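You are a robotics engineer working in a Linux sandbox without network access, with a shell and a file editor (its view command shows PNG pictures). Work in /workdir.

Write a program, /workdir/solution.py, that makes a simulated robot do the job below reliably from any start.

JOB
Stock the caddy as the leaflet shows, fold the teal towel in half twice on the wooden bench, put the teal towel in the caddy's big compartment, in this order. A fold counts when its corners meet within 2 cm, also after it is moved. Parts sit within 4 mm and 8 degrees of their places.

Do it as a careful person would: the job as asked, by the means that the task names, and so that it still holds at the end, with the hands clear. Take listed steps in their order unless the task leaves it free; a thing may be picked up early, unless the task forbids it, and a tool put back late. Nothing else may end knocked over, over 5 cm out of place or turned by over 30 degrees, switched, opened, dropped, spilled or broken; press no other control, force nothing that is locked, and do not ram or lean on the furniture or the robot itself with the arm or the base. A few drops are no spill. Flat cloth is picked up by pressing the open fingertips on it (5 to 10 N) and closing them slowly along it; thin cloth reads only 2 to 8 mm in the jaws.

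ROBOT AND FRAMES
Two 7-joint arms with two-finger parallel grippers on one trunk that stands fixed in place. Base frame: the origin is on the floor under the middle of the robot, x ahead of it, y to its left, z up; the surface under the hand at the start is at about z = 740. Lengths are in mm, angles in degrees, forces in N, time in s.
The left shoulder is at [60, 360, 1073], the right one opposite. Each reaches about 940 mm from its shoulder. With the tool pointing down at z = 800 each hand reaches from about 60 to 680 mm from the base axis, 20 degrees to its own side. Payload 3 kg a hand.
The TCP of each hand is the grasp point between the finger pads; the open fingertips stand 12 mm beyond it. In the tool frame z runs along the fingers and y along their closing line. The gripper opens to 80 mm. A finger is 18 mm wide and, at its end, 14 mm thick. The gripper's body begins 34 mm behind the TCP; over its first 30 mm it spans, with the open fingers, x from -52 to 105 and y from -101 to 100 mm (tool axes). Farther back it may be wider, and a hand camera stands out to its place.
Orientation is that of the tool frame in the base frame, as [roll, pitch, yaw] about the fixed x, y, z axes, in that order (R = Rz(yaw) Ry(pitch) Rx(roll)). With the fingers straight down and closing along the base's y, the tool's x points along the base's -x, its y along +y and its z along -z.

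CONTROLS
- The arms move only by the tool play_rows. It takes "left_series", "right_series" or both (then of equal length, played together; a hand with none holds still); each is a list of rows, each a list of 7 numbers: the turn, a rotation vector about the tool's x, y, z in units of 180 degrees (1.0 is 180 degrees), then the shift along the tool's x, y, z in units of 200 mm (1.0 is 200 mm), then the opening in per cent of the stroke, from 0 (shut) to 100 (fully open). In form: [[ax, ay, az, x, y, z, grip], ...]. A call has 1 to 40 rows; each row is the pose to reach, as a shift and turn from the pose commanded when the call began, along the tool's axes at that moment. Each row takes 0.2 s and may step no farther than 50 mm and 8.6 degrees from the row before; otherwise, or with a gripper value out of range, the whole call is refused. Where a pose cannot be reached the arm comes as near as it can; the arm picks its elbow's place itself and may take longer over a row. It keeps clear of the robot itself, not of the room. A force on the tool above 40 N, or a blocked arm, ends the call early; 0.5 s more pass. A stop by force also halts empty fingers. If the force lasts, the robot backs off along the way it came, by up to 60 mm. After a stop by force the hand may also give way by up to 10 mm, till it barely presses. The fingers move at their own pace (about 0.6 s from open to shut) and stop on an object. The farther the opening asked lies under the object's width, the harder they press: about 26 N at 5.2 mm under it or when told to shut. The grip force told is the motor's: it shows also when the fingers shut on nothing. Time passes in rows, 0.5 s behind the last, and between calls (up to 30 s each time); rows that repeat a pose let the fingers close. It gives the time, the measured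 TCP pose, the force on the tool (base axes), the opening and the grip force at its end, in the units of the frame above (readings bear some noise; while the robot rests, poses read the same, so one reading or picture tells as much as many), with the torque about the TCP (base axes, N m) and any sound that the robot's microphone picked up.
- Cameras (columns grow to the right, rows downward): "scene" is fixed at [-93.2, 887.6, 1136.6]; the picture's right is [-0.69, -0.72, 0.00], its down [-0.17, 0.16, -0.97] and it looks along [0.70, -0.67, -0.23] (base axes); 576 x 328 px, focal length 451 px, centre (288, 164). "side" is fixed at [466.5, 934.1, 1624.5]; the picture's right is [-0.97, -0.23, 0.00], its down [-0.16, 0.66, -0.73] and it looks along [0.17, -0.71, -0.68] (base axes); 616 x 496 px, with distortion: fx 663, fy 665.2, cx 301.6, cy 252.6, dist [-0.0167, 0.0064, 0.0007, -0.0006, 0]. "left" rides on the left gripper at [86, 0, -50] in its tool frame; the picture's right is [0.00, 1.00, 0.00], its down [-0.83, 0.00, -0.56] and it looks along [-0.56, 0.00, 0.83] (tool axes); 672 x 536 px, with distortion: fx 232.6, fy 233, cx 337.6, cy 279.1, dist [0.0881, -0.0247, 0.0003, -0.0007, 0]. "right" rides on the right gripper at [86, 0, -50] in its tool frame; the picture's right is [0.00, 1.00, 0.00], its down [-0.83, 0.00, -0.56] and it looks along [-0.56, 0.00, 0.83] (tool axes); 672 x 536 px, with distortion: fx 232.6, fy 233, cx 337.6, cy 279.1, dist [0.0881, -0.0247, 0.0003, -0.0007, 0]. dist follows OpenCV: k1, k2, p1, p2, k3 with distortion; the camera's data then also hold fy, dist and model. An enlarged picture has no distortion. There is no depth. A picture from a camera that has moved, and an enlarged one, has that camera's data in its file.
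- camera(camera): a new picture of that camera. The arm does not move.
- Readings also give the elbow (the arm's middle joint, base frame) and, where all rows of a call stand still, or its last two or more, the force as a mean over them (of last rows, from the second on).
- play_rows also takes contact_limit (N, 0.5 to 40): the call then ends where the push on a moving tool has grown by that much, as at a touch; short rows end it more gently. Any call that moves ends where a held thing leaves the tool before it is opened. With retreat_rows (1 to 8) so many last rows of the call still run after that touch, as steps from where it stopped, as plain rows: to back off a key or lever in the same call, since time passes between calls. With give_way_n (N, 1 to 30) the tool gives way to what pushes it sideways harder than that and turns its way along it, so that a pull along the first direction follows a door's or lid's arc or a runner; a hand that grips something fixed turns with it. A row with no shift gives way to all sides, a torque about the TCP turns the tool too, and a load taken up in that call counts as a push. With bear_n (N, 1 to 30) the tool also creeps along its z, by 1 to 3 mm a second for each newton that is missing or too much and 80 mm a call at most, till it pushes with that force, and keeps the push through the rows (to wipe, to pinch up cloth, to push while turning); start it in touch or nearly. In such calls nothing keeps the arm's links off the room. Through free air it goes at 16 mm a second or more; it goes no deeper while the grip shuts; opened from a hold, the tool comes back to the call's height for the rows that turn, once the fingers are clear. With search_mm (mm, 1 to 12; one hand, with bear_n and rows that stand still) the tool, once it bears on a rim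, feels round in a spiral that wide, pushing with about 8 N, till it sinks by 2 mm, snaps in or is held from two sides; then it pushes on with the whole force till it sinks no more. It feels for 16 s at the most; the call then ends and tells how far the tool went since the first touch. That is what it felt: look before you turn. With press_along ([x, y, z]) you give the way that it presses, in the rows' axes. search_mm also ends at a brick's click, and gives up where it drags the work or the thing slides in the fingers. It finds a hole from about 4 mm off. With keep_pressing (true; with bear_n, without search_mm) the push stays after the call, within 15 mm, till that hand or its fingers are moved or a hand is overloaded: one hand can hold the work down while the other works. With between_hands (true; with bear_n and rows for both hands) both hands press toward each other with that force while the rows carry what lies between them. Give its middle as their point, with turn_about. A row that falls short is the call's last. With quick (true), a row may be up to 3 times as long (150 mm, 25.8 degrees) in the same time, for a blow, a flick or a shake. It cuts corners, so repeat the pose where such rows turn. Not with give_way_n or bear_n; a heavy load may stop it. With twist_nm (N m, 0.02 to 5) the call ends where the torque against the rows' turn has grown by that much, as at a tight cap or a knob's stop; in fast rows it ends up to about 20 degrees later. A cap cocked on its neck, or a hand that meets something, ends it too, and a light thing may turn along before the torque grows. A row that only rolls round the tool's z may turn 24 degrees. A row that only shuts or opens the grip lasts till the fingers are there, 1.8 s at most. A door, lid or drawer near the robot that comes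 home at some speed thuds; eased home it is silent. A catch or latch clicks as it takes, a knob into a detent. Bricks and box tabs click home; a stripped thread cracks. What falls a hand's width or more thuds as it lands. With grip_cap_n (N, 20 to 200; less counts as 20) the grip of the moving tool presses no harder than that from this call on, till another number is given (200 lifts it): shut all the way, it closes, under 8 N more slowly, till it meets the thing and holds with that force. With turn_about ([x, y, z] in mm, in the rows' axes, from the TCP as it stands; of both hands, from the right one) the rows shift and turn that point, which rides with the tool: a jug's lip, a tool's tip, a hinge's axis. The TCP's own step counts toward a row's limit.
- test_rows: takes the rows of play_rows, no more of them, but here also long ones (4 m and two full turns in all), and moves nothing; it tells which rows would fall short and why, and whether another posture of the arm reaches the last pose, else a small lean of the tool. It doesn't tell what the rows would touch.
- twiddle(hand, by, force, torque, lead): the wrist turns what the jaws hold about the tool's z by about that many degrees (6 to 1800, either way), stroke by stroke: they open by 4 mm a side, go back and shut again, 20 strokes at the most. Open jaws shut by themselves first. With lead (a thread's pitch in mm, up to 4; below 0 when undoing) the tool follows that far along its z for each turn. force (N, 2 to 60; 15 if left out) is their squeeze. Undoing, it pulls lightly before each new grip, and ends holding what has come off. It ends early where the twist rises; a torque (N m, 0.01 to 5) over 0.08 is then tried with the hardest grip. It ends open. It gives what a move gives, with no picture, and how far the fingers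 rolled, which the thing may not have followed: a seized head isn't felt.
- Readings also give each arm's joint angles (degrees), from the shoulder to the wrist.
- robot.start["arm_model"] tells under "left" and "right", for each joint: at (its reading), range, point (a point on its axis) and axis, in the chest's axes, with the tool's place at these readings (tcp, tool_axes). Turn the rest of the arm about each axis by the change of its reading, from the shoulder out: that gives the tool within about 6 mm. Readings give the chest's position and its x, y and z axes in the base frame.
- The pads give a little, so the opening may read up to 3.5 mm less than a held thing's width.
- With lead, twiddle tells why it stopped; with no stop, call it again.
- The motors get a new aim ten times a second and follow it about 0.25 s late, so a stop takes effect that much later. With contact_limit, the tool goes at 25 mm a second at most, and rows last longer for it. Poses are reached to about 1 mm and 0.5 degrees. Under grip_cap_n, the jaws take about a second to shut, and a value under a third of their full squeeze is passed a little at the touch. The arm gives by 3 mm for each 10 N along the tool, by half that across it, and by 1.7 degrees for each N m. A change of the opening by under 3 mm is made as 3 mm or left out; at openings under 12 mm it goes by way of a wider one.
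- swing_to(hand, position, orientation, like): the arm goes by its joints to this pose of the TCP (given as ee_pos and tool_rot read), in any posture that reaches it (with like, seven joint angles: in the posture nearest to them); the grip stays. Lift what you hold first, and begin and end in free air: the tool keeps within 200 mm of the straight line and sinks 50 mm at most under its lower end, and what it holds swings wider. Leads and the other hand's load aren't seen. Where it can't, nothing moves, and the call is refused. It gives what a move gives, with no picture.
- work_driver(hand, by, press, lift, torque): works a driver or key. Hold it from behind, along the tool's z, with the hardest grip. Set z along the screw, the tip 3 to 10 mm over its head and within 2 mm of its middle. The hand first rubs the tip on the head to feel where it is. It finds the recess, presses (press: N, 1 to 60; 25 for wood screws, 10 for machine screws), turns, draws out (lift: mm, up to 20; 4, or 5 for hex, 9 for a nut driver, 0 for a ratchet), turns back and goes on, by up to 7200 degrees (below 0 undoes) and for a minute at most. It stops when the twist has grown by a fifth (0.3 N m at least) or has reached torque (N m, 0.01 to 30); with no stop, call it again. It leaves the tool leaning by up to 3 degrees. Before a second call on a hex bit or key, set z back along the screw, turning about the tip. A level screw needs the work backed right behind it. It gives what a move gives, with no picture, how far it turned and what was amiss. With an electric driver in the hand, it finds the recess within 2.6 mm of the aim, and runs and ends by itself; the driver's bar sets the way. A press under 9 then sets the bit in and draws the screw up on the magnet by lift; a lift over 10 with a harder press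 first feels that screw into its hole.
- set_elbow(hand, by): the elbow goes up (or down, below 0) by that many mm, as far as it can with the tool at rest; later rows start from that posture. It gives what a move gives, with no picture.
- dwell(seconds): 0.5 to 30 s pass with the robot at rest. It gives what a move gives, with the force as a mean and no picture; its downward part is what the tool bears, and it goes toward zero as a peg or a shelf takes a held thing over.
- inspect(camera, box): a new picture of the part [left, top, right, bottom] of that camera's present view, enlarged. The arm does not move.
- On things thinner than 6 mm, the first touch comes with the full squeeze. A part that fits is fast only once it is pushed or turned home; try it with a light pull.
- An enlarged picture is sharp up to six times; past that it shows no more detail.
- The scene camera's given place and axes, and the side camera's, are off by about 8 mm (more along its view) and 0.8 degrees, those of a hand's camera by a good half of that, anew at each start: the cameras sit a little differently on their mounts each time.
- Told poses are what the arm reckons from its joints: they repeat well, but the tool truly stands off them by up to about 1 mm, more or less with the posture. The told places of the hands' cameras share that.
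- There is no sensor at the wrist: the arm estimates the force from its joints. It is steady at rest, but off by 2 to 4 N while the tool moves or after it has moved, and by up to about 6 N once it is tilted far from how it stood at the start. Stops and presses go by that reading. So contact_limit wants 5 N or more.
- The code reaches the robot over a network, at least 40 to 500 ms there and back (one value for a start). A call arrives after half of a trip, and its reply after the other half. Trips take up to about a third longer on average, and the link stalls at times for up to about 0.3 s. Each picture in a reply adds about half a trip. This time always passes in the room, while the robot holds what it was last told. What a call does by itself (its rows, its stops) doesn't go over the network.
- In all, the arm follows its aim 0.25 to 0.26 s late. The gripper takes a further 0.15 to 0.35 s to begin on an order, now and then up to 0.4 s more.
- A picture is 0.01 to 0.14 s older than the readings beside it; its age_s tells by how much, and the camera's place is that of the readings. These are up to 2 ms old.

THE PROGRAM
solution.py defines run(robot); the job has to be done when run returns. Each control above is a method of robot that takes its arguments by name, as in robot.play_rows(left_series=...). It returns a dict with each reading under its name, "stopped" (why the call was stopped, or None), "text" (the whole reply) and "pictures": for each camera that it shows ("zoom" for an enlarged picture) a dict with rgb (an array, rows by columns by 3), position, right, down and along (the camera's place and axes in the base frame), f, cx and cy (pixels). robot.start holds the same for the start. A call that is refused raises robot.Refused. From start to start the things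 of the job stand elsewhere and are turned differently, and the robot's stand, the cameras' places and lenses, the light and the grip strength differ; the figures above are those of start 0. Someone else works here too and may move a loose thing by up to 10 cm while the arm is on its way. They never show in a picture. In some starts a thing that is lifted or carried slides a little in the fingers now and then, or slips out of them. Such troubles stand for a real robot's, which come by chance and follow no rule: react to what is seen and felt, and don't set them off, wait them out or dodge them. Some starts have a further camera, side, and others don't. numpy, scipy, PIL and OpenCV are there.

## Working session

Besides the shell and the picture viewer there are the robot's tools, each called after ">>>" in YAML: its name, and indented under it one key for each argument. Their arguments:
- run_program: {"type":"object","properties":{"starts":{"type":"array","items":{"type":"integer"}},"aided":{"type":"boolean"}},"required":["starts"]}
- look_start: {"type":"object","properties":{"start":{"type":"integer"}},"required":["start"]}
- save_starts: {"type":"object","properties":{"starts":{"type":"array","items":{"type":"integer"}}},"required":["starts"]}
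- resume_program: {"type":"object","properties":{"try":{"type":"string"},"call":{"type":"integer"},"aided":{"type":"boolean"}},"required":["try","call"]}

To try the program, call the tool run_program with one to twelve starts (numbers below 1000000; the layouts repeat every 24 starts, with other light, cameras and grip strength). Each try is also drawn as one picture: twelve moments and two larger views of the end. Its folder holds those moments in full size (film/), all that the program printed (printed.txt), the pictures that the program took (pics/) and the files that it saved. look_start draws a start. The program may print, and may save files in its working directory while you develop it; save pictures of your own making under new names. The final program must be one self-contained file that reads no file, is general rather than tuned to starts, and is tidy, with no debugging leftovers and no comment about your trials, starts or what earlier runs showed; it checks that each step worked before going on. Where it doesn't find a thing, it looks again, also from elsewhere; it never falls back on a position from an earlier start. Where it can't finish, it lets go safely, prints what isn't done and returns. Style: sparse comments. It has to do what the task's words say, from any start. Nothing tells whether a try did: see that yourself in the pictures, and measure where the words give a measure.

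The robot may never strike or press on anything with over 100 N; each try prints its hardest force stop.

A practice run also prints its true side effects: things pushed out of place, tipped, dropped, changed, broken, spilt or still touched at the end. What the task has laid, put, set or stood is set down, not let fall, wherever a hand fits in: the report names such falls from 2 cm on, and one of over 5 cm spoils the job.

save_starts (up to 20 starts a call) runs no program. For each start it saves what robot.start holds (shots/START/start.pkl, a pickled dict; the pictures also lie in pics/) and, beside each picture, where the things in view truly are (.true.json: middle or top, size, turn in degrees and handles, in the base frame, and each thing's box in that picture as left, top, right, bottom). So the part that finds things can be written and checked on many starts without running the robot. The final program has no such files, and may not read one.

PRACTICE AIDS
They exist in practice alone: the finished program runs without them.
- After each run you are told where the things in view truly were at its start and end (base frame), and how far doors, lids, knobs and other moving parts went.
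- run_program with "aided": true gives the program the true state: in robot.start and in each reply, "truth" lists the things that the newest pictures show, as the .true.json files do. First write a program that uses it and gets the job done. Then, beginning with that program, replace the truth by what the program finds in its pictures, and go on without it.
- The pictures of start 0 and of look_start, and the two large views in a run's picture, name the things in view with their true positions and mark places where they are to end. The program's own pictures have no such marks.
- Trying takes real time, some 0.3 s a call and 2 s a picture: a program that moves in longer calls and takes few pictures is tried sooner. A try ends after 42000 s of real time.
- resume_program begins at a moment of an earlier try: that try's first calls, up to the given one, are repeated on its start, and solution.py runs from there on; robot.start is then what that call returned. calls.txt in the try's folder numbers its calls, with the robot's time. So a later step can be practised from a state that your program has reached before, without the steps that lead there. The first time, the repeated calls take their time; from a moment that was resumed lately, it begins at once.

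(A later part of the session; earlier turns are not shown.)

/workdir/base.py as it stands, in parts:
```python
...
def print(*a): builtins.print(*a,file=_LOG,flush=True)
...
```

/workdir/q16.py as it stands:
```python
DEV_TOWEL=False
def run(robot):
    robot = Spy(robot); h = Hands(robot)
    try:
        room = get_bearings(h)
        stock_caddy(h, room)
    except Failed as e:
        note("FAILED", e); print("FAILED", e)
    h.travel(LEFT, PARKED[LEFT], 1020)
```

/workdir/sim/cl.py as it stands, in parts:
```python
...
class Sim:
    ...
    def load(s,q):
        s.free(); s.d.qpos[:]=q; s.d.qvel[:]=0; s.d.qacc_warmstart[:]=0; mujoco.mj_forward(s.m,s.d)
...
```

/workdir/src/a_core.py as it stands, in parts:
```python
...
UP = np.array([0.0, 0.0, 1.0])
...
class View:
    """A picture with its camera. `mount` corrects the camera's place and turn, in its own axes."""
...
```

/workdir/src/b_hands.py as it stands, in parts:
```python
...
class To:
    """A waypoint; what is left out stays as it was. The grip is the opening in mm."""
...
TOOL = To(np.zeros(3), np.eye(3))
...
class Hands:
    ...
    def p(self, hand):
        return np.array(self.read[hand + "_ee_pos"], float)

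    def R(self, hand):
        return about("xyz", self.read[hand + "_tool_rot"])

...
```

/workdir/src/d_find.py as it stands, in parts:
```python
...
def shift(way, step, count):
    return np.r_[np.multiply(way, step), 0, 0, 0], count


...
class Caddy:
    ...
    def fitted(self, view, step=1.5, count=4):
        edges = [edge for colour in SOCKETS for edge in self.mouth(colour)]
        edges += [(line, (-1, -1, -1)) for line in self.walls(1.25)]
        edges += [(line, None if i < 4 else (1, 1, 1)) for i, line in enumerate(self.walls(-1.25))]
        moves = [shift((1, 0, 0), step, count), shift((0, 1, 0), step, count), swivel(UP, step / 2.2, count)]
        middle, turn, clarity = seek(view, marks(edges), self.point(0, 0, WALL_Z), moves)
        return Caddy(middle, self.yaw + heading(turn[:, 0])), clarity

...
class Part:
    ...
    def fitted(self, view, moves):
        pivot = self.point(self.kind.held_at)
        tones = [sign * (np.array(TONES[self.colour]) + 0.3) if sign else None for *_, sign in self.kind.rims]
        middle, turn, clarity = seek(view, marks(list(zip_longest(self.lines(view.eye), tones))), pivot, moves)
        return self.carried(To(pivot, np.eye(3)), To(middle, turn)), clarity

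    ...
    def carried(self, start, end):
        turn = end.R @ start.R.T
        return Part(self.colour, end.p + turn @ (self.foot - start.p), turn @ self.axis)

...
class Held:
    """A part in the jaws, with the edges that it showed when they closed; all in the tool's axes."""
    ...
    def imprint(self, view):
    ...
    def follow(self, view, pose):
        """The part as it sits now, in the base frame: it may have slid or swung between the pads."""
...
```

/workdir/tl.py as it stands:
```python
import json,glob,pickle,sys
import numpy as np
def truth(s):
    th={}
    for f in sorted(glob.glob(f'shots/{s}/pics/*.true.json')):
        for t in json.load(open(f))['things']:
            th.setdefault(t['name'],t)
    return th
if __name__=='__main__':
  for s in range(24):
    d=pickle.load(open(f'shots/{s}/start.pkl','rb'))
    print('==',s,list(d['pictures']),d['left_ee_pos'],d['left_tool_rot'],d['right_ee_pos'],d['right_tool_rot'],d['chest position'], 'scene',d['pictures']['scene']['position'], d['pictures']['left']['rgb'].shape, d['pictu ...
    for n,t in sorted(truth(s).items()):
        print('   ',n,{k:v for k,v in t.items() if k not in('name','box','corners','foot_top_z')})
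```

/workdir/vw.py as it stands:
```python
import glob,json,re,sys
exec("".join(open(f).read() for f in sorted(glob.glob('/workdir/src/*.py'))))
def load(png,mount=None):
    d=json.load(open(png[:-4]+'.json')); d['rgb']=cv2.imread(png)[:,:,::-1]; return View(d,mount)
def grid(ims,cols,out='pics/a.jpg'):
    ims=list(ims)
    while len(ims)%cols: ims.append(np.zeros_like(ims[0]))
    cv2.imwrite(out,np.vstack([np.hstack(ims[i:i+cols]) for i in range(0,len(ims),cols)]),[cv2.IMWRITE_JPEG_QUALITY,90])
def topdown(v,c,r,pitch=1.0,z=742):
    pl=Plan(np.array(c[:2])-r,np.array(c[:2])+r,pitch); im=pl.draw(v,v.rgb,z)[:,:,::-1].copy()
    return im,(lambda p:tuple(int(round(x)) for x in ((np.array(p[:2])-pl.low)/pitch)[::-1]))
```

View /workdir/pics/a.jpg

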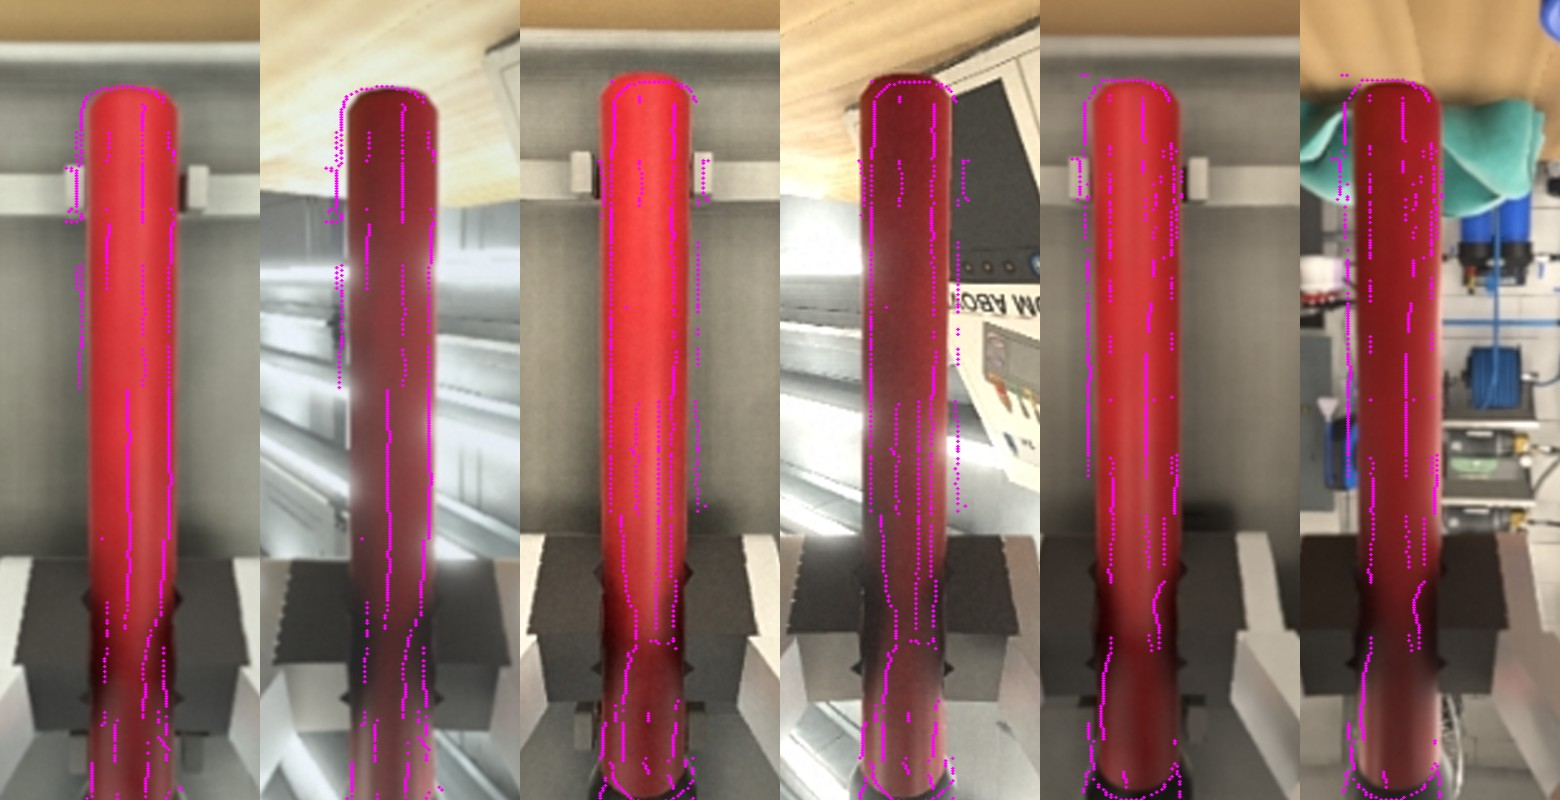

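```bash
cd /workdir && cat > t_j5.py <<'EOF'
exec(open('off.py').read())
def mkview(d):
    v=View.__new__(View); v.__dict__.update(d); return v
def dump(**k): pass
CEN={"brush": 77, "bottle": 61, "jar": 24}
def cases(run,kinds=('red','green','yellow')):
    log=open(f'runs/{run}/log.txt').read().split('\n'); fs=sorted(glob.glob(f'runs/{run}/pics/*_left.png')); rgb=[cv2.imread(f)[:,:,::-1] for f in fs]
    ref=None
    for i,l in enumerate(log):
        w=l.split()
        if len(w)<3: continue
        if w[2]=='holds': fresh=True; width=float(w[3])
        if w[2]=='follow':
            o,t=pickle.load(open(f'runs/{run}/jaws%03d.pkl'%int(w[0]),'rb'))
            if o['held']['colour'] not in kinds: continue
            v=mkview(o['view']); ks=[k for k,r in enumerate(rgb) if np.array_equal(r,v.rgb)]
            if not ks: continue
            if fresh: ref=rgb[ks[0]-1]; fresh=False
            yield dict(n=w[0],ref=ref,v=v,t=t,now=To(o['now']['p'],o['now']['R']),held=Part(o['held']['colour'],o['held']['foot'],o['held']['axis']),width=width,after='verify' in log[i+2],run=run)
def prep(c):
    v=c['v']; r=copy(v); r.rgb=np.ascontiguousarray(c['ref']); h=Held.__new__(Held); h.width=c['width']; p=c['held'].carried(c['now'],TOOL)
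    h.part=p.fitted(r,[shift((0,1,0),0.5,3)])[0]; h.edges=h.imprint(r); return h,r,v
if __name__=='__main__':
  out=[]
  for s in (1,3,6,19,12,17,9,15):
    o=''
    for c in cases(f'045_start{s}'):
        if c['after']: continue
        h,r,v=prep(c); f=h.follow(v,TOOL).carried(TOOL,c['now']); sw=np.degrees(np.cross(c['held'].axis,f.axis)@c['now'].R[:,1]); t0=np.degrees(np.cross(UP,c['held'].axis)@c['now'].R[:,1])
        o+=' %s:%.1f/%d'%(c['n'],t0+sw,c['t']['tilt'])
    print(s,o)
EOF
python3 t_j5.py
```

```text
1  45:-0.2/0 64:0.3/0 83:-0.3/0 89:5.2/5
3  35:7.1/7 41:3.8/2 62:-0.2/0 66:-0.1/0 85:0.1/3 104:-3.0/0 110:3.5/3
6  35:0.3/0 54:-0.3/0 73:-0.2/0
19  45:-0.3/0 50:-0.1/0 56:3.4/3 61:3.7/4 87:-0.0/0 91:0.1/0 112:-0.1/0 118:4.2/4 122:4.2/4 126:4.2/5 150:-0.0/0 169:-0.3/0
12  46:0.3/0 65:-0.0/0 84:-0.1/0
17  48:-0.0/0 54:5.0/5 60:-3.9/4 66:-0.2/0 85:0.1/0 91:8.1/8 95:8.0/8 99:8.1/8 123:-0.1/0 142:0.1/0
9  45:-0.3/0 66:0.1/0 72:4.6/5 93:-0.3/0 114:-0.1/0 120:-6.0/6 127:4.1/4
15  35:0.3/0 41:5.7/6 45:5.7/6 49:5.7/6
```

```bash
cd /workdir && python3 -c "
exec(open('vw.py').read())
grid([cv2.imread('runs/045_start15/pics/%03d_left.png'%n) for n in (57,62)]+[cv2.imread(sorted(glob.glob('runs/045_start17/pics/*_left.png'))[-3])],3)"; grep "in place\|caddy \[" runs/045_start15/log.txt | cut -c1-120;  grep "hover\|transfer" runs/045_start*/log.txt | grep -v " 62\]\|,6[0-9]\.[0-9]\]" | grep transfer | awk '{print $5,$6,$7,$11,$13,$14}' | tr '\n' ';' | cut -c1-2500
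```

```text
 35  79.5 caddy [-0.3,-2.9] 0.6 aim [-0.3,2.6,1.7] 59.0 miss [0.5,7.7,-23.5]
 41  87.2 caddy [-0.4,0.8] -0.3 aim [0.5,1.9,1.8] 67.1 miss [-0.1,1.1,-26.1]
 45  93.8 caddy [0.2,0.4] -0.1 aim [0.4,1.8,1.6] 63.3 miss [0.1,-2.5,-26.1]
 49 100.1 caddy [0,0] 0.1 aim [0.6,1.9,1.8] 63.7 miss [1.4,13.6,-34.6]
 57 116.6 in place? red [-3.8,0.9,0] 12.8 0.3
left red 6.1 [-0.2,-28] [-49.4,62] 5.0;left yellow 4.7 [-0.2,-28] [-16.1,62] 5.0;left green 2.5 [-0.4,-28] [-37.1,62] 0.0;left blue 7.7 [32,52] [-36.2,52] 0.0;blue 7.7 refused place 0.0 ;orange 13.7 refused place 0.0 ;purple 12.1 refused place 0.0 ;pink 14.7 refused place 0.0 ;pink 14.7 refused place 0.0 ;left red 10.5 [-0.4,-28] [-109,62] 10.0;left yellow 7.0 [-0.2,-28] [-74.4,62] 5.0;left green 4.3 [-0.4,-28] [-85.4,62] 5.0;left blue 9.5 [-0.8,15] [-25.5,15] 5.0;orange 14.3 refused place 0.0 ;purple 11.8 refused place 0.0 ;pink 14.7 refused place 0.0 ;left red 10.4 [-0.2,-28] [-84.7,62] 10.0;left green 4.9 [0,-28] [-61.3,62] 5.0;left red 5.3 [-0.2,-28] [-55.5,62] 5.0;red 5.4 refused place 5.0 ;yellow 1.9 refused place 0.0 ;orange 12.2 refused place 0.0 ;orange 12.5 refused place 0.0 ;orange 12.2 refused place 0.0 ;orange 12.4 refused place 0.0 ;orange 12.3 refused place 0.0 ;orange 12.4 refused place 0.0 ;left red 10.5 [0.4,-28] [-86.7,62] 10.0;left red 10.6 [0.4,-28] [-95.5,62] 10.0;yellow 7.0 refused place 5.0 ;yellow 7.1 refused place 5.0 ;green 3.3 refused place 0.0 ;blue 11.3 refused place 0.0 ;blue 10.9 refused place 0.0 ;blue 10.8 refused place 0.0 ;blue 10.6 refused place 0.0 ;blue 10.9 refused place 0.0 ;blue 10.8 refused place 0.0 ;left red 10.6 [-0.2,-28] [-132,62] 10.0;left red 10.6 [0,-28] [-132,62] 10.0;left yellow 5.8 [-0.2,-28] [-3.8,62] 5.0;left green 6.4 [-0.5,-28] [-1,62] 5.0;blue 14.3 refused place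 0.0 ;orange 14.3 refused place 0.0 ;pink 14.7 refused place 0.0 ;purple 11.4 refused place 0.0 ;left green 10.5 [0.2,-28] [-46.5,62] 10.0;left yellow 7.3 [0.2,-28] [-52.3,62] 10.0;left red 5.3 [0.2,-28] [-31.1,62] 10.0;left orange 13.9 [13.9,30] [39.4,30] 0.0;blue 14.3 refused place 0.0 ;purple 11.3 refused place 10.0 ;pink 14.7 refused place 0.0 ;left red 10.5 [-0.2,-28] [-43.8,62] 10.0;left red 10.5 [-0.4,-28] [-43.9,62] 10.0;left green 1.3 [-0.4,-28] [-22.8,62] 0.0;yellow 2.6 refused place 0.0 ;blue 13.5 refused place 0.0 ;orange 13.6 refused place 0.0 ;purple 11.4 refused place 0.0 ;pink 14.7 refused place 0.0 ;
```

View /workdir/pics/a.jpg

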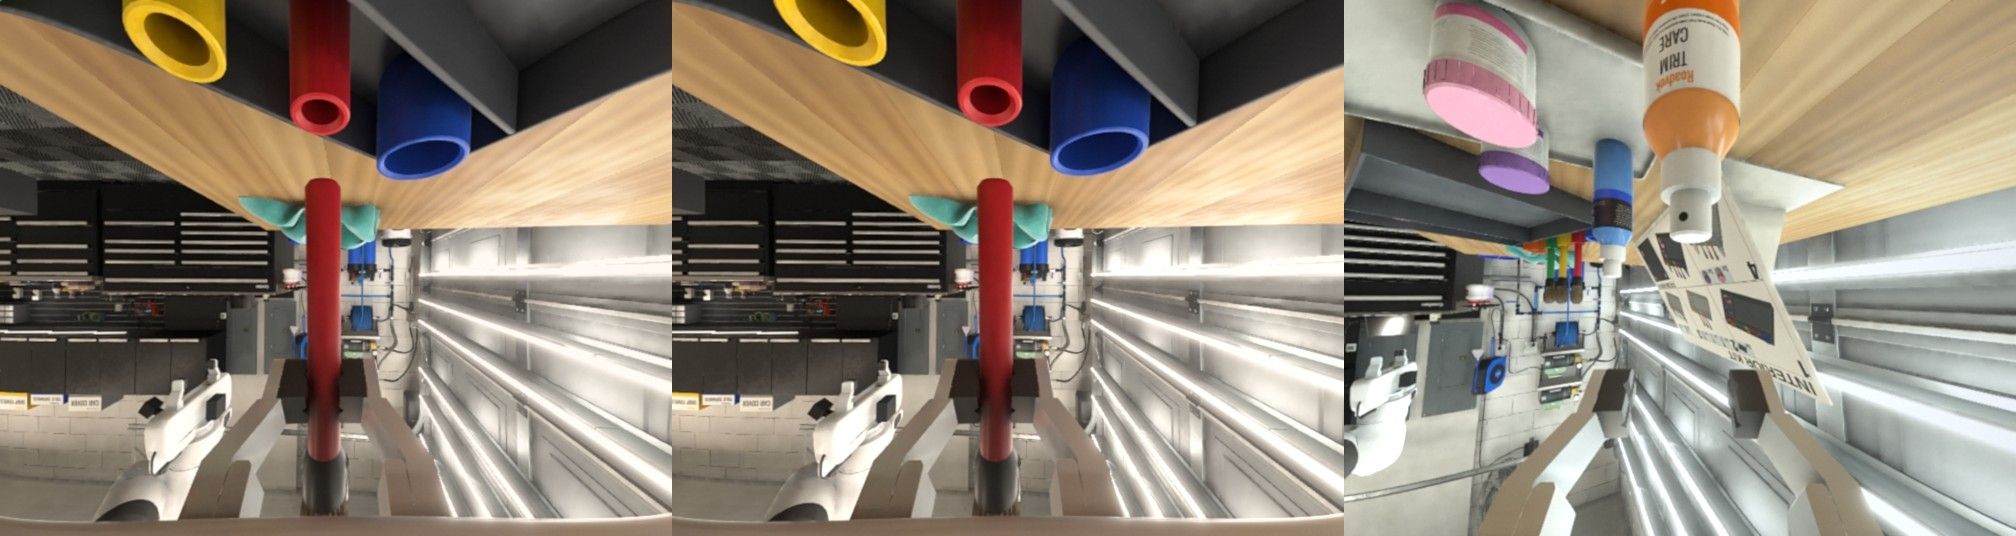

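```bash
cd /workdir && python3 -c "
exec(open('vw.py').read())
grid([cv2.imread('runs/045_start15/pics/%03d_left.png'%n) for n in (72,75,78)],3)"; grep -B1 -A8 "transfer left red" runs/045_start19/log.txt | grep -v TRUE| cut -c1-140 | head -5;  grep -A22 "sunk 30.3" runs/045_start19/log.txt | grep -v "TRUE\|follow\|spotted" | cut -c1-140 | head -14
```

```text
 34  83.2 caddy votes 5.4
 36  83.2 transfer left red 10.5 refused 0 grasp [0.4,-28] place [-86.7,62] 10.0
 38  88.6 lower [581,334,748] 24.1
 38  88.6 before grasp [575,334,758] [0.2,1,0] clarity 26.4 like 10.0
 41  95.5 holds 11.9 [0.1,0.1,0.3]
 47 108.8 sunk 30.3 of 30.0 [0,-0.7,1.4] [-5,74,47,68,26,42,-105]
 48 108.8 verify [-0.5,-9.5,16.3]
 50 112.2 caddy [0,0.1] 0.1 aim [0.3,0.3,0.3] 62.4 miss [1,6,-27.1]
 51 112.2 hover [-95.8,58.4] early 0.0 merit 9.6
 54 117.7 stopped stopped in row 5 (left hand): the force on the tool changed by as much as was asked; the commanded pose now lies on the ro
 54 117.7 sunk 1.7 of 40.0 [-0.9,-0.4,1.4] [-5,69,46,72,24,41,-102]
 56 119.1 caddy [0.1,0] -0.1 aim [0.1,0.3,0.3] 63.6 miss [0.1,0.3,-28]
 58 124.5 sunk 39.8 of 40.0 [0,-1.1,1.9] [-3,74,45,68,24,41,-103]
 59 124.5 verify [-1.5,-10.9,8.1]
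 61 127.8 caddy [-0.7,2.2] 0.2 aim [0.2,0.6,0.5] 65.1 miss [1,8.7,-26.7]
 62 127.8 hover [-95.6,54.9] early 0.0 merit 12.1
 65 133.6 stopped stopped in row 5 (left hand): the force on the tool changed by as much as was asked; the commanded pose now lies on the ro
 65 133.6 sunk 2.6 of 40.0 [-1.7,-0.5,2.8] [-3.8,66.9,44.2,72.5,22.2,40.4,-98.4]
```

View /workdir/pics/a.jpg

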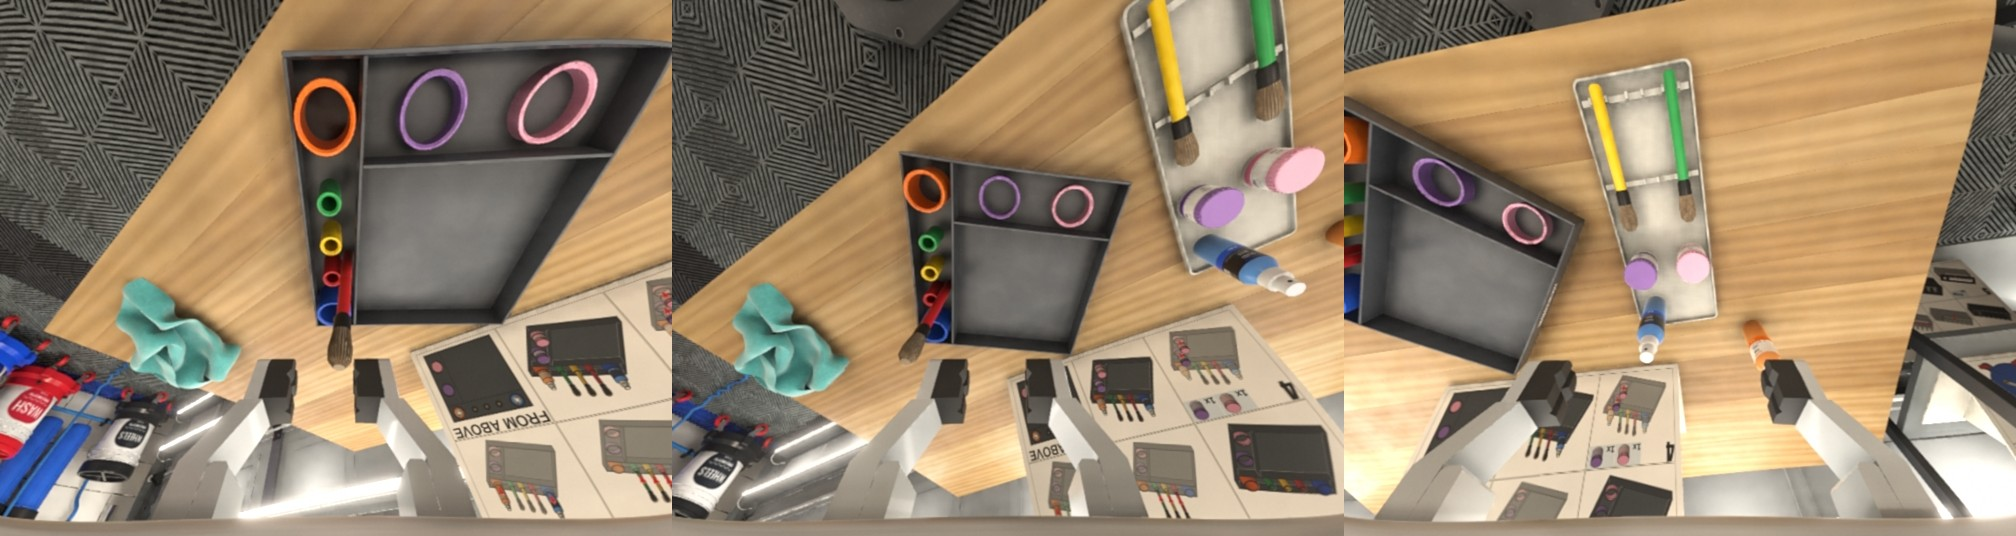

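```bash
cd /workdir && wc -l src/*.py dev.py build.sh q16.py && cat src/a_core.py src/b_hands.py
```

```text
  164 src/a_core.py
  200 src/b_hands.py
   82 src/c_outline.py
  375 src/d_find.py
   68 src/e_room.py
  373 src/f_stock.py
   39 dev.py
    4 build.sh
    9 q16.py
 1314 total
"""Stock the caddy as its leaflet shows, fold the teal towel twice and put it into the caddy."""
from copy import copy
from dataclasses import dataclass
from itertools import zip_longest

import cv2
import numpy as np
from scipy import ndimage
from scipy.optimize import least_squares
from scipy.spatial.transform import Rotation

LEFT, RIGHT = "left", "right"
SHOULDER = {LEFT: np.array([60.0, 360.0, 1073.0]), RIGHT: np.array([60.0, -360.0, 1073.0])}
BENCH_Z = 740.0
CLEAR_Z = 960.0
OPEN = 80.0
UP = np.array([0.0, 0.0, 1.0])
CAMERA_AT = np.array([86.0, 0.0, -50.0])
CAMERA_LOOKS = np.array([-0.56, 0.0, 0.83])


class Failed(Exception):
    pass


def note(*words):
    pass


# ---------------------------------------------------------------- geometry

def unit(v):
    v = np.asarray(v, float)
    return v / max(np.linalg.norm(v), 1e-9)


def dist(a, b):
    return float(np.linalg.norm(np.asarray(a, float) - b))


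def at(xy, z):
    return np.array([xy[0], xy[1], z], float)


def heading(v):
    return float(np.degrees(np.arctan2(v[1], v[0])))


def toward(angle):
    return np.array([np.cos(np.radians(angle)), np.sin(np.radians(angle))])


def leftward(v):
    return np.array([-v[1], v[0]])


def wrap(angle):
    return (angle + 180.0) % 360.0 - 180.0


def about(axis, angle):
    return Rotation.from_euler(axis, angle, degrees=True).as_matrix()


def turn_between(a, b):
    return float(np.degrees(Rotation.from_matrix(a.T @ b).magnitude()))


def tool(yaw, tilt=0.0):
    """Fingers down, camera on the side away from `yaw`; a tilt swings the fingers toward `yaw`."""
    return about("z", yaw) @ about("y", -tilt) @ np.diag([-1.0, 1.0, -1.0])


# ---------------------------------------------------------------- pictures

class View:
    """A picture with its camera. `mount` corrects the camera's place and turn, in its own axes."""

    def __init__(self, picture, mount=None):
        self.rgb = np.ascontiguousarray(picture["rgb"][:, :, :3])
        self.told_at = np.array(picture["position"], float)
        axes = np.array([picture["right"], picture["down"], picture["along"]], float).T
        self.told_axes = Rotation.from_matrix(axes).as_matrix()
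        self.f = np.array([picture["f"], picture.get("fy", picture["f"])], float)
        self.c = np.array([picture["cx"], picture["cy"]], float) - 0.5
        self.lens = np.array(picture.get("dist", np.zeros(5)), float)
        self.clear = np.ones(self.rgb.shape[:2], np.uint8)
        self.remount(np.zeros(6) if mount is None else mount)

    def remount(self, mount):
        self.eye = self.told_at + self.told_axes @ mount[:3]
        self.axes = self.told_axes @ Rotation.from_rotvec(mount[3:], degrees=True).as_matrix()

    def seen_from(self, pose):
        """The same picture, with the camera's place told in the tool's axes."""
        view = copy(self)
        view.eye, view.axes = (self.eye - pose.p) @ pose.R, pose.R.T @ self.axes
        return view

    def project(self, points):
        q = (np.asarray(points, float) - self.eye) @ self.axes
        depth = np.maximum(q[..., 2], 1e-3)
        x, y = q[..., 0] / depth, q[..., 1] / depth
        r2 = np.minimum(x * x + y * y, 4.0)
        k1, k2, p1, p2, k3 = self.lens
        gain = 1 + r2 * (k1 + r2 * (k2 + r2 * k3))
        u = x * gain + 2 * p1 * x * y + p2 * (r2 + 2 * x * x)
        v = y * gain + p1 * (r2 + 2 * y * y) + 2 * p2 * x * y
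        return np.stack([u, v], -1) * self.f + self.c

    def shows(self, points, margin=3):
        uv = self.project(points)
        ahead = (np.asarray(points) - self.eye) @ self.axes[:, 2] > 10
        return ahead & ((uv > margin) & (uv < np.array(self.rgb.shape[1::-1]) - margin)).all(-1)

    def rays(self, pixels):
        pixels = np.asarray(pixels, float)
        k = np.array([[self.f[0], 0, self.c[0]], [0, self.f[1], self.c[1]], [0, 0, 1]])
        xy = cv2.undistortPoints(pixels.reshape(-1, 1, 2), k, self.lens).reshape(-1, 2)
        d = np.column_stack([xy, np.ones(len(xy))]) @ self.axes.T
        return (d / np.linalg.norm(d, axis=1, keepdims=True)).reshape(pixels.shape[:-1] + (3,))

    def on_level(self, pixels, z):
        d = self.rays(pixels)
        return self.eye + d * ((z - self.eye[2]) / np.minimum(d[..., 2], -1e-3))[..., None]

    def slopes(self, blur):
        soft = cv2.GaussianBlur(self.rgb.astype(np.float32), (0, 0), blur)
        return [cv2.Sobel(soft, cv2.CV_32F, k, 1 - k, scale=0.125) * self.clear[..., None] for k in (1, 0)]

    def cover(self, points):
        """Leaves the edges within these points' outline out of account."""
        cv2.fillConvexPoly(self.clear, cv2.convexHull(np.clip(self.project(points), -5000, 5000).astype(np.int32)), 0)

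    def sample(self, image, points):
        uv = self.project(points).astype(np.float32)
        return cv2.remap(image, uv[..., 0], uv[..., 1], cv2.INTER_LINEAR, borderValue=0)


class Plan:
    """A grid on the bench: rows run along x, columns along y."""

    def __init__(self, low, high, pitch=1.0):
        self.low, self.pitch = np.array(low, float), pitch
        self.xy = np.stack(np.meshgrid(np.arange(low[0], high[0], pitch), np.arange(low[1], high[1], pitch),
                                       indexing="ij"), -1)

    def draw(self, view, image, z):
        return view.sample(image, np.dstack([self.xy, np.full(self.xy.shape[:2], z)]))

    def outline(self, mask):
        contours, _ = cv2.findContours(mask.astype(np.uint8), cv2.RETR_EXTERNAL, cv2.CHAIN_APPROX_NONE)
        if not contours:
            return None
        line = max(contours, key=cv2.contourArea)[:, 0, ::-1] * self.pitch + self.low
        return line if cv2.contourArea(line.astype(np.float32), True) > 0 else line[::-1]


def tealness(rgb):
    """Above 0.5 where the picture shows the towel."""
    r, g, b = cv2.split(cv2.GaussianBlur(rgb.astype(np.float32), (0, 0), 0.7))
    green = (g - r) / (g + r + 12)
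    blue = (b - g) / (b + g + 12)
    return np.clip(np.minimum(green / 0.24, np.minimum((0.17 - blue) / 0.12, (blue + 0.26) / 0.16)), 0, 1)


# ---------------------------------------------------------------- moving

class To:
    """A waypoint; what is left out stays as it was. The grip is the opening in mm."""

    def __init__(self, p=None, R=None, grip=None):
        self.p, self.R, self.grip = None if p is None else np.array(p, float), R, grip

    def after(self, last):
        return To(*(old if new is None else new for new, old in
                    ((self.p, last.p), (self.R, last.R), (self.grip, last.grip))))


TOOL = To(np.zeros(3), np.eye(3))


def between(a, b, share):
    turn = Rotation.from_matrix(a.R.T @ b.R).as_rotvec() * share
    return To(a.p + (b.p - a.p) * share, a.R @ Rotation.from_rotvec(turn).as_matrix(), b.grip)


def wrist(hand, p, R):
    """Where the wrist stands when it is as near to the shoulder as this pose allows."""
    axis = R[:, 2]
    flange = p - 207 * axis
    back = SHOULDER[hand] - flange
    return flange + 88 * unit(back - axis * (back @ axis))


def slack(hand, p, R):
    """How much farther the arm could stretch."""
    return 712 - dist(wrist(hand, np.asarray(p, float), R), SHOULDER[hand])


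def posture(hand, p, R):
    """The easiest posture of the arm at a pose: its room to the joints' ends and to full stretch, and its wrist's place."""
    roll = np.repeat(np.arange(-208, 119, 2.0), 2)
    out = -np.column_stack(toward(roll if hand == LEFT else -roll)) @ R[:, :2].T
    joint = p - 207 * R[:, 2] - 88 * out
    span = np.linalg.norm(joint - SHOULDER[hand], axis=1)
    line = (joint - SHOULDER[hand]) / span[:, None]
    a, b = line @ R[:, 2], (line * out).sum(1)
    with np.errstate(invalid="ignore"):
        cone = np.arccos((392.8 ** 2 + span ** 2 - 326.6 ** 2) / (2 * 392.8 * span)) + 0.2116
        bend = np.arctan2(b, a) + np.resize([1, -1], len(roll)) * np.arccos(np.cos(cone) / np.hypot(a, b))
        forearm = np.outer(np.cos(bend), R[:, 2]) + np.sin(bend)[:, None] * out
        hinge = np.cross(line, forearm) / np.sin(cone)[:, None]
        twist = np.degrees(np.arccos((hinge * np.cross(out, R[:, 2])).sum(1).clip(-1, 1)))
        swing = np.degrees(np.arccos(((hinge * np.cross(UP, line)).sum(1) / np.hypot(*line.T[:2])).clip(-1, 1)))
    room = np.minimum.reduce([160 - twist, wrap(np.degrees(bend)) + 20, roll + 205, 115 - roll, 60 - swing, 716 - span])
    ease = np.nan_to_num(np.minimum(0.6 * room, 14) - swing / 15 - twist / 120, nan=-99)
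    return ease.max(), joint[ease.argmax()]


def leaning(hand, p, R, most=30):
    """R, leant away from the shoulder as far as it takes to reach p."""
    out = heading(p[:2] - SHOULDER[hand][:2])
    for lean in range(0, most + 1, 3):
        leant = about("z", out) @ about("y", -lean) @ about("z", -out) @ R
        if slack(hand, p, leant) > 8:
            break
    return leant


def bearing(hand, p):
    return heading(p[:2] - SHOULDER[hand][:2])


def yaw_and_tilt(hand, p, R):
    """The angles of `tool` for this pose, the yaw taken within the turn that the wrist has."""
    middle = bearing(hand, p) + (-45 if hand == LEFT else 45)
    yaw = middle + wrap(heading(R[:, 1]) - 90 - middle)
    return np.array([yaw, np.degrees(np.arctan2(R[:2, 2] @ toward(yaw), -R[2, 2]))])


def route(hand, start, end, height):
    """Waypoints that go up to a clear height, over (drawn in where the arm would be too short) and down.

    The hand turns while it leans least, which keeps the wrist from folding over."""
    a, b = (at(w.p, max(w.p[2], height)) for w in (start, end))
    first, last = (yaw_and_tilt(hand, w.p, w.R) for w in (start, end))
    spare = min(slack(hand, a, start.R), slack(hand, b, end.R))
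    path = [To(a, start.R)] * int(a[2] > start.p[2] + 1)
    count = int(max(dist(a, b) / 120, np.abs(last - first).max() / 22)) + 1
    for share in np.arange(1, count) / count:
        yawed = share ** 0.5 if abs(last[1]) > abs(first[1]) else 1 - (1 - share) ** 0.5
        p, R = a + (b - a) * share, tool(*first + (last - first) * (yawed, share))
        while slack(hand, p, R) < min(spare + 120 * min(share, 1 - share), 40):
            p = p - at(toward(bearing(hand, p)), 0) * 4
        path.append(To(p, R))
    return path + [To(b, end.R, end.grip)] + [end] * int(b[2] > end.p[2] + 1)


def viewpoint(hand, target, far, turn=0.0, tilt=-10.0, lowest=CLEAR_Z):
    """A pose whose camera looks at the target, more aslant where the arm is too short."""
    for lean in np.arange(tilt, 40, 5):
        R = tool(bearing(hand, target) + turn, lean)
        p = target - R @ (far * CAMERA_LOOKS + CAMERA_AT)
        p = p + R @ CAMERA_LOOKS * min(0, (lowest - p[2]) / (R[2] @ CAMERA_LOOKS))
        if slack(hand, p, R) > 25:
            break
    return To(p, R)


class Hands:
    def __init__(self, robot):
        self.robot = robot
        self.read = robot.start if "t" in robot.start else robot.dwell(seconds=0.5)
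        self.grip = {h: min(self.width(h), OPEN) if self.width(h) > 12 else 0.0 for h in SHOULDER}
        self.sunk = {h: np.zeros(3) for h in SHOULDER}
        self.mount = {h: np.zeros(6) for h in SHOULDER}

    def p(self, hand):
        return np.array(self.read[hand + "_ee_pos"], float)

    def R(self, hand):
        return about("xyz", self.read[hand + "_tool_rot"])

    def width(self, hand):
        return float(self.read[hand + "_width"])

    def now(self, hand):
        return To(self.p(hand) + self.sunk[hand], self.R(hand), self.grip[hand])

    def look(self, hand):
        return View(self.robot.camera(camera=hand)["pictures"][hand], self.mount[hand])

    def steps(self, paths, step, turn):
        last = {h: self.now(h) for h in paths}
        steps = {h: [] for h in paths}
        for k in range(max(map(len, paths.values()))):
            aim = {h: (path[k] if k < len(path) else To()).after(last[h]) for h, path in paths.items()}
            n = max(max(dist(aim[h].p, last[h].p) / step, turn_between(aim[h].R, last[h].R) / turn) for h in paths)
            n = max(int(np.ceil(n)), 1)
            for h in paths:
                steps[h] += [between(last[h], aim[h], i / n) for i in range(1, n + 1)]
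            last = aim
        return steps

    def rows(self, hand, steps):
        now = self.now(hand)
        return [[float(v) for v in (*Rotation.from_matrix(now.R.T @ s.R).as_rotvec() / np.pi,
                                    *now.R.T @ (s.p - now.p) / 200, s.grip * 100 / OPEN)] for s in steps]

    def move(self, paths, step=42.0, turn=7.5, **options):
        """Plays the hands' waypoints side by side; returns why the move was stopped, or None."""
        steps = self.steps(paths, step, turn)
        total = len(next(iter(steps.values())))
        for first in range(0, total, 38):
            part = {h: s[first:first + 38] for h, s in steps.items()}
            series = {h + "_series": self.rows(h, s) for h, s in part.items()}
            self.read = self.robot.play_rows(**series, **options)
            for h, s in part.items():
                self.grip[h] = s[-1].grip
                way = self.R(h) @ options.get("press_along", UP)
                self.sunk[h] = way * 0.33 * options.get("bear_n", 0)
            if self.read["stopped"]:
                note("stopped", self.read["stopped"])
                return self.read["stopped"]
        for h, s in steps.items():
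            if not options and dist(self.p(h), s[-1].p) > 8:
                note("short", h, s[-1].p, self.p(h), self.read[h + "_joint angles"])
                return "out of reach"
        return None

    def can(self, hand, path):
        last, steps = self.now(hand), []
        for waypoint in path:
            last = waypoint.after(last)
            steps.append(last)
        reply = self.robot.test_rows(**{hand + "_series": self.rows(hand, steps)})["text"]
        if "every row" not in reply: note("test", reply[:120])
        return "every row is in reach" in reply

    def go(self, hand, *path, **options):
        return self.move({hand: list(path)}, **options)

    def travel(self, hand, end, height=CLEAR_Z):
        stop = self.go(hand, *route(hand, self.now(hand), end, height))
        if stop:
            raise Failed(f"the {hand} hand could not go on ({stop})")

    def rise(self, hand, z, **options):
        if self.p(hand)[2] < z:
            return self.go(hand, To(at(self.p(hand), z)), **options)

    def set_grip(self, hand, grip):
        self.go(hand, *[To(grip=grip)] * 3)
        return self.width(hand)

    def pinch(self, hand, xy, R, opening=70.0, level=BENCH_Z):
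        """Presses the open fingertips on cloth and closes them slowly; returns the width held."""
        self.go(hand, To(at(xy, level + 60), R, opening))
        self.go(hand, To(at(xy, level + 17)), step=22)
        closing = [To(grip=g) for g in [opening, *np.linspace(opening, 0, 9)]]
        self.go(hand, *closing, bear_n=7, press_along=[float(v) for v in -R[2]])
        note("pinch", hand, xy, self.p(hand)[2], self.width(hand))
        return self.width(hand)
```

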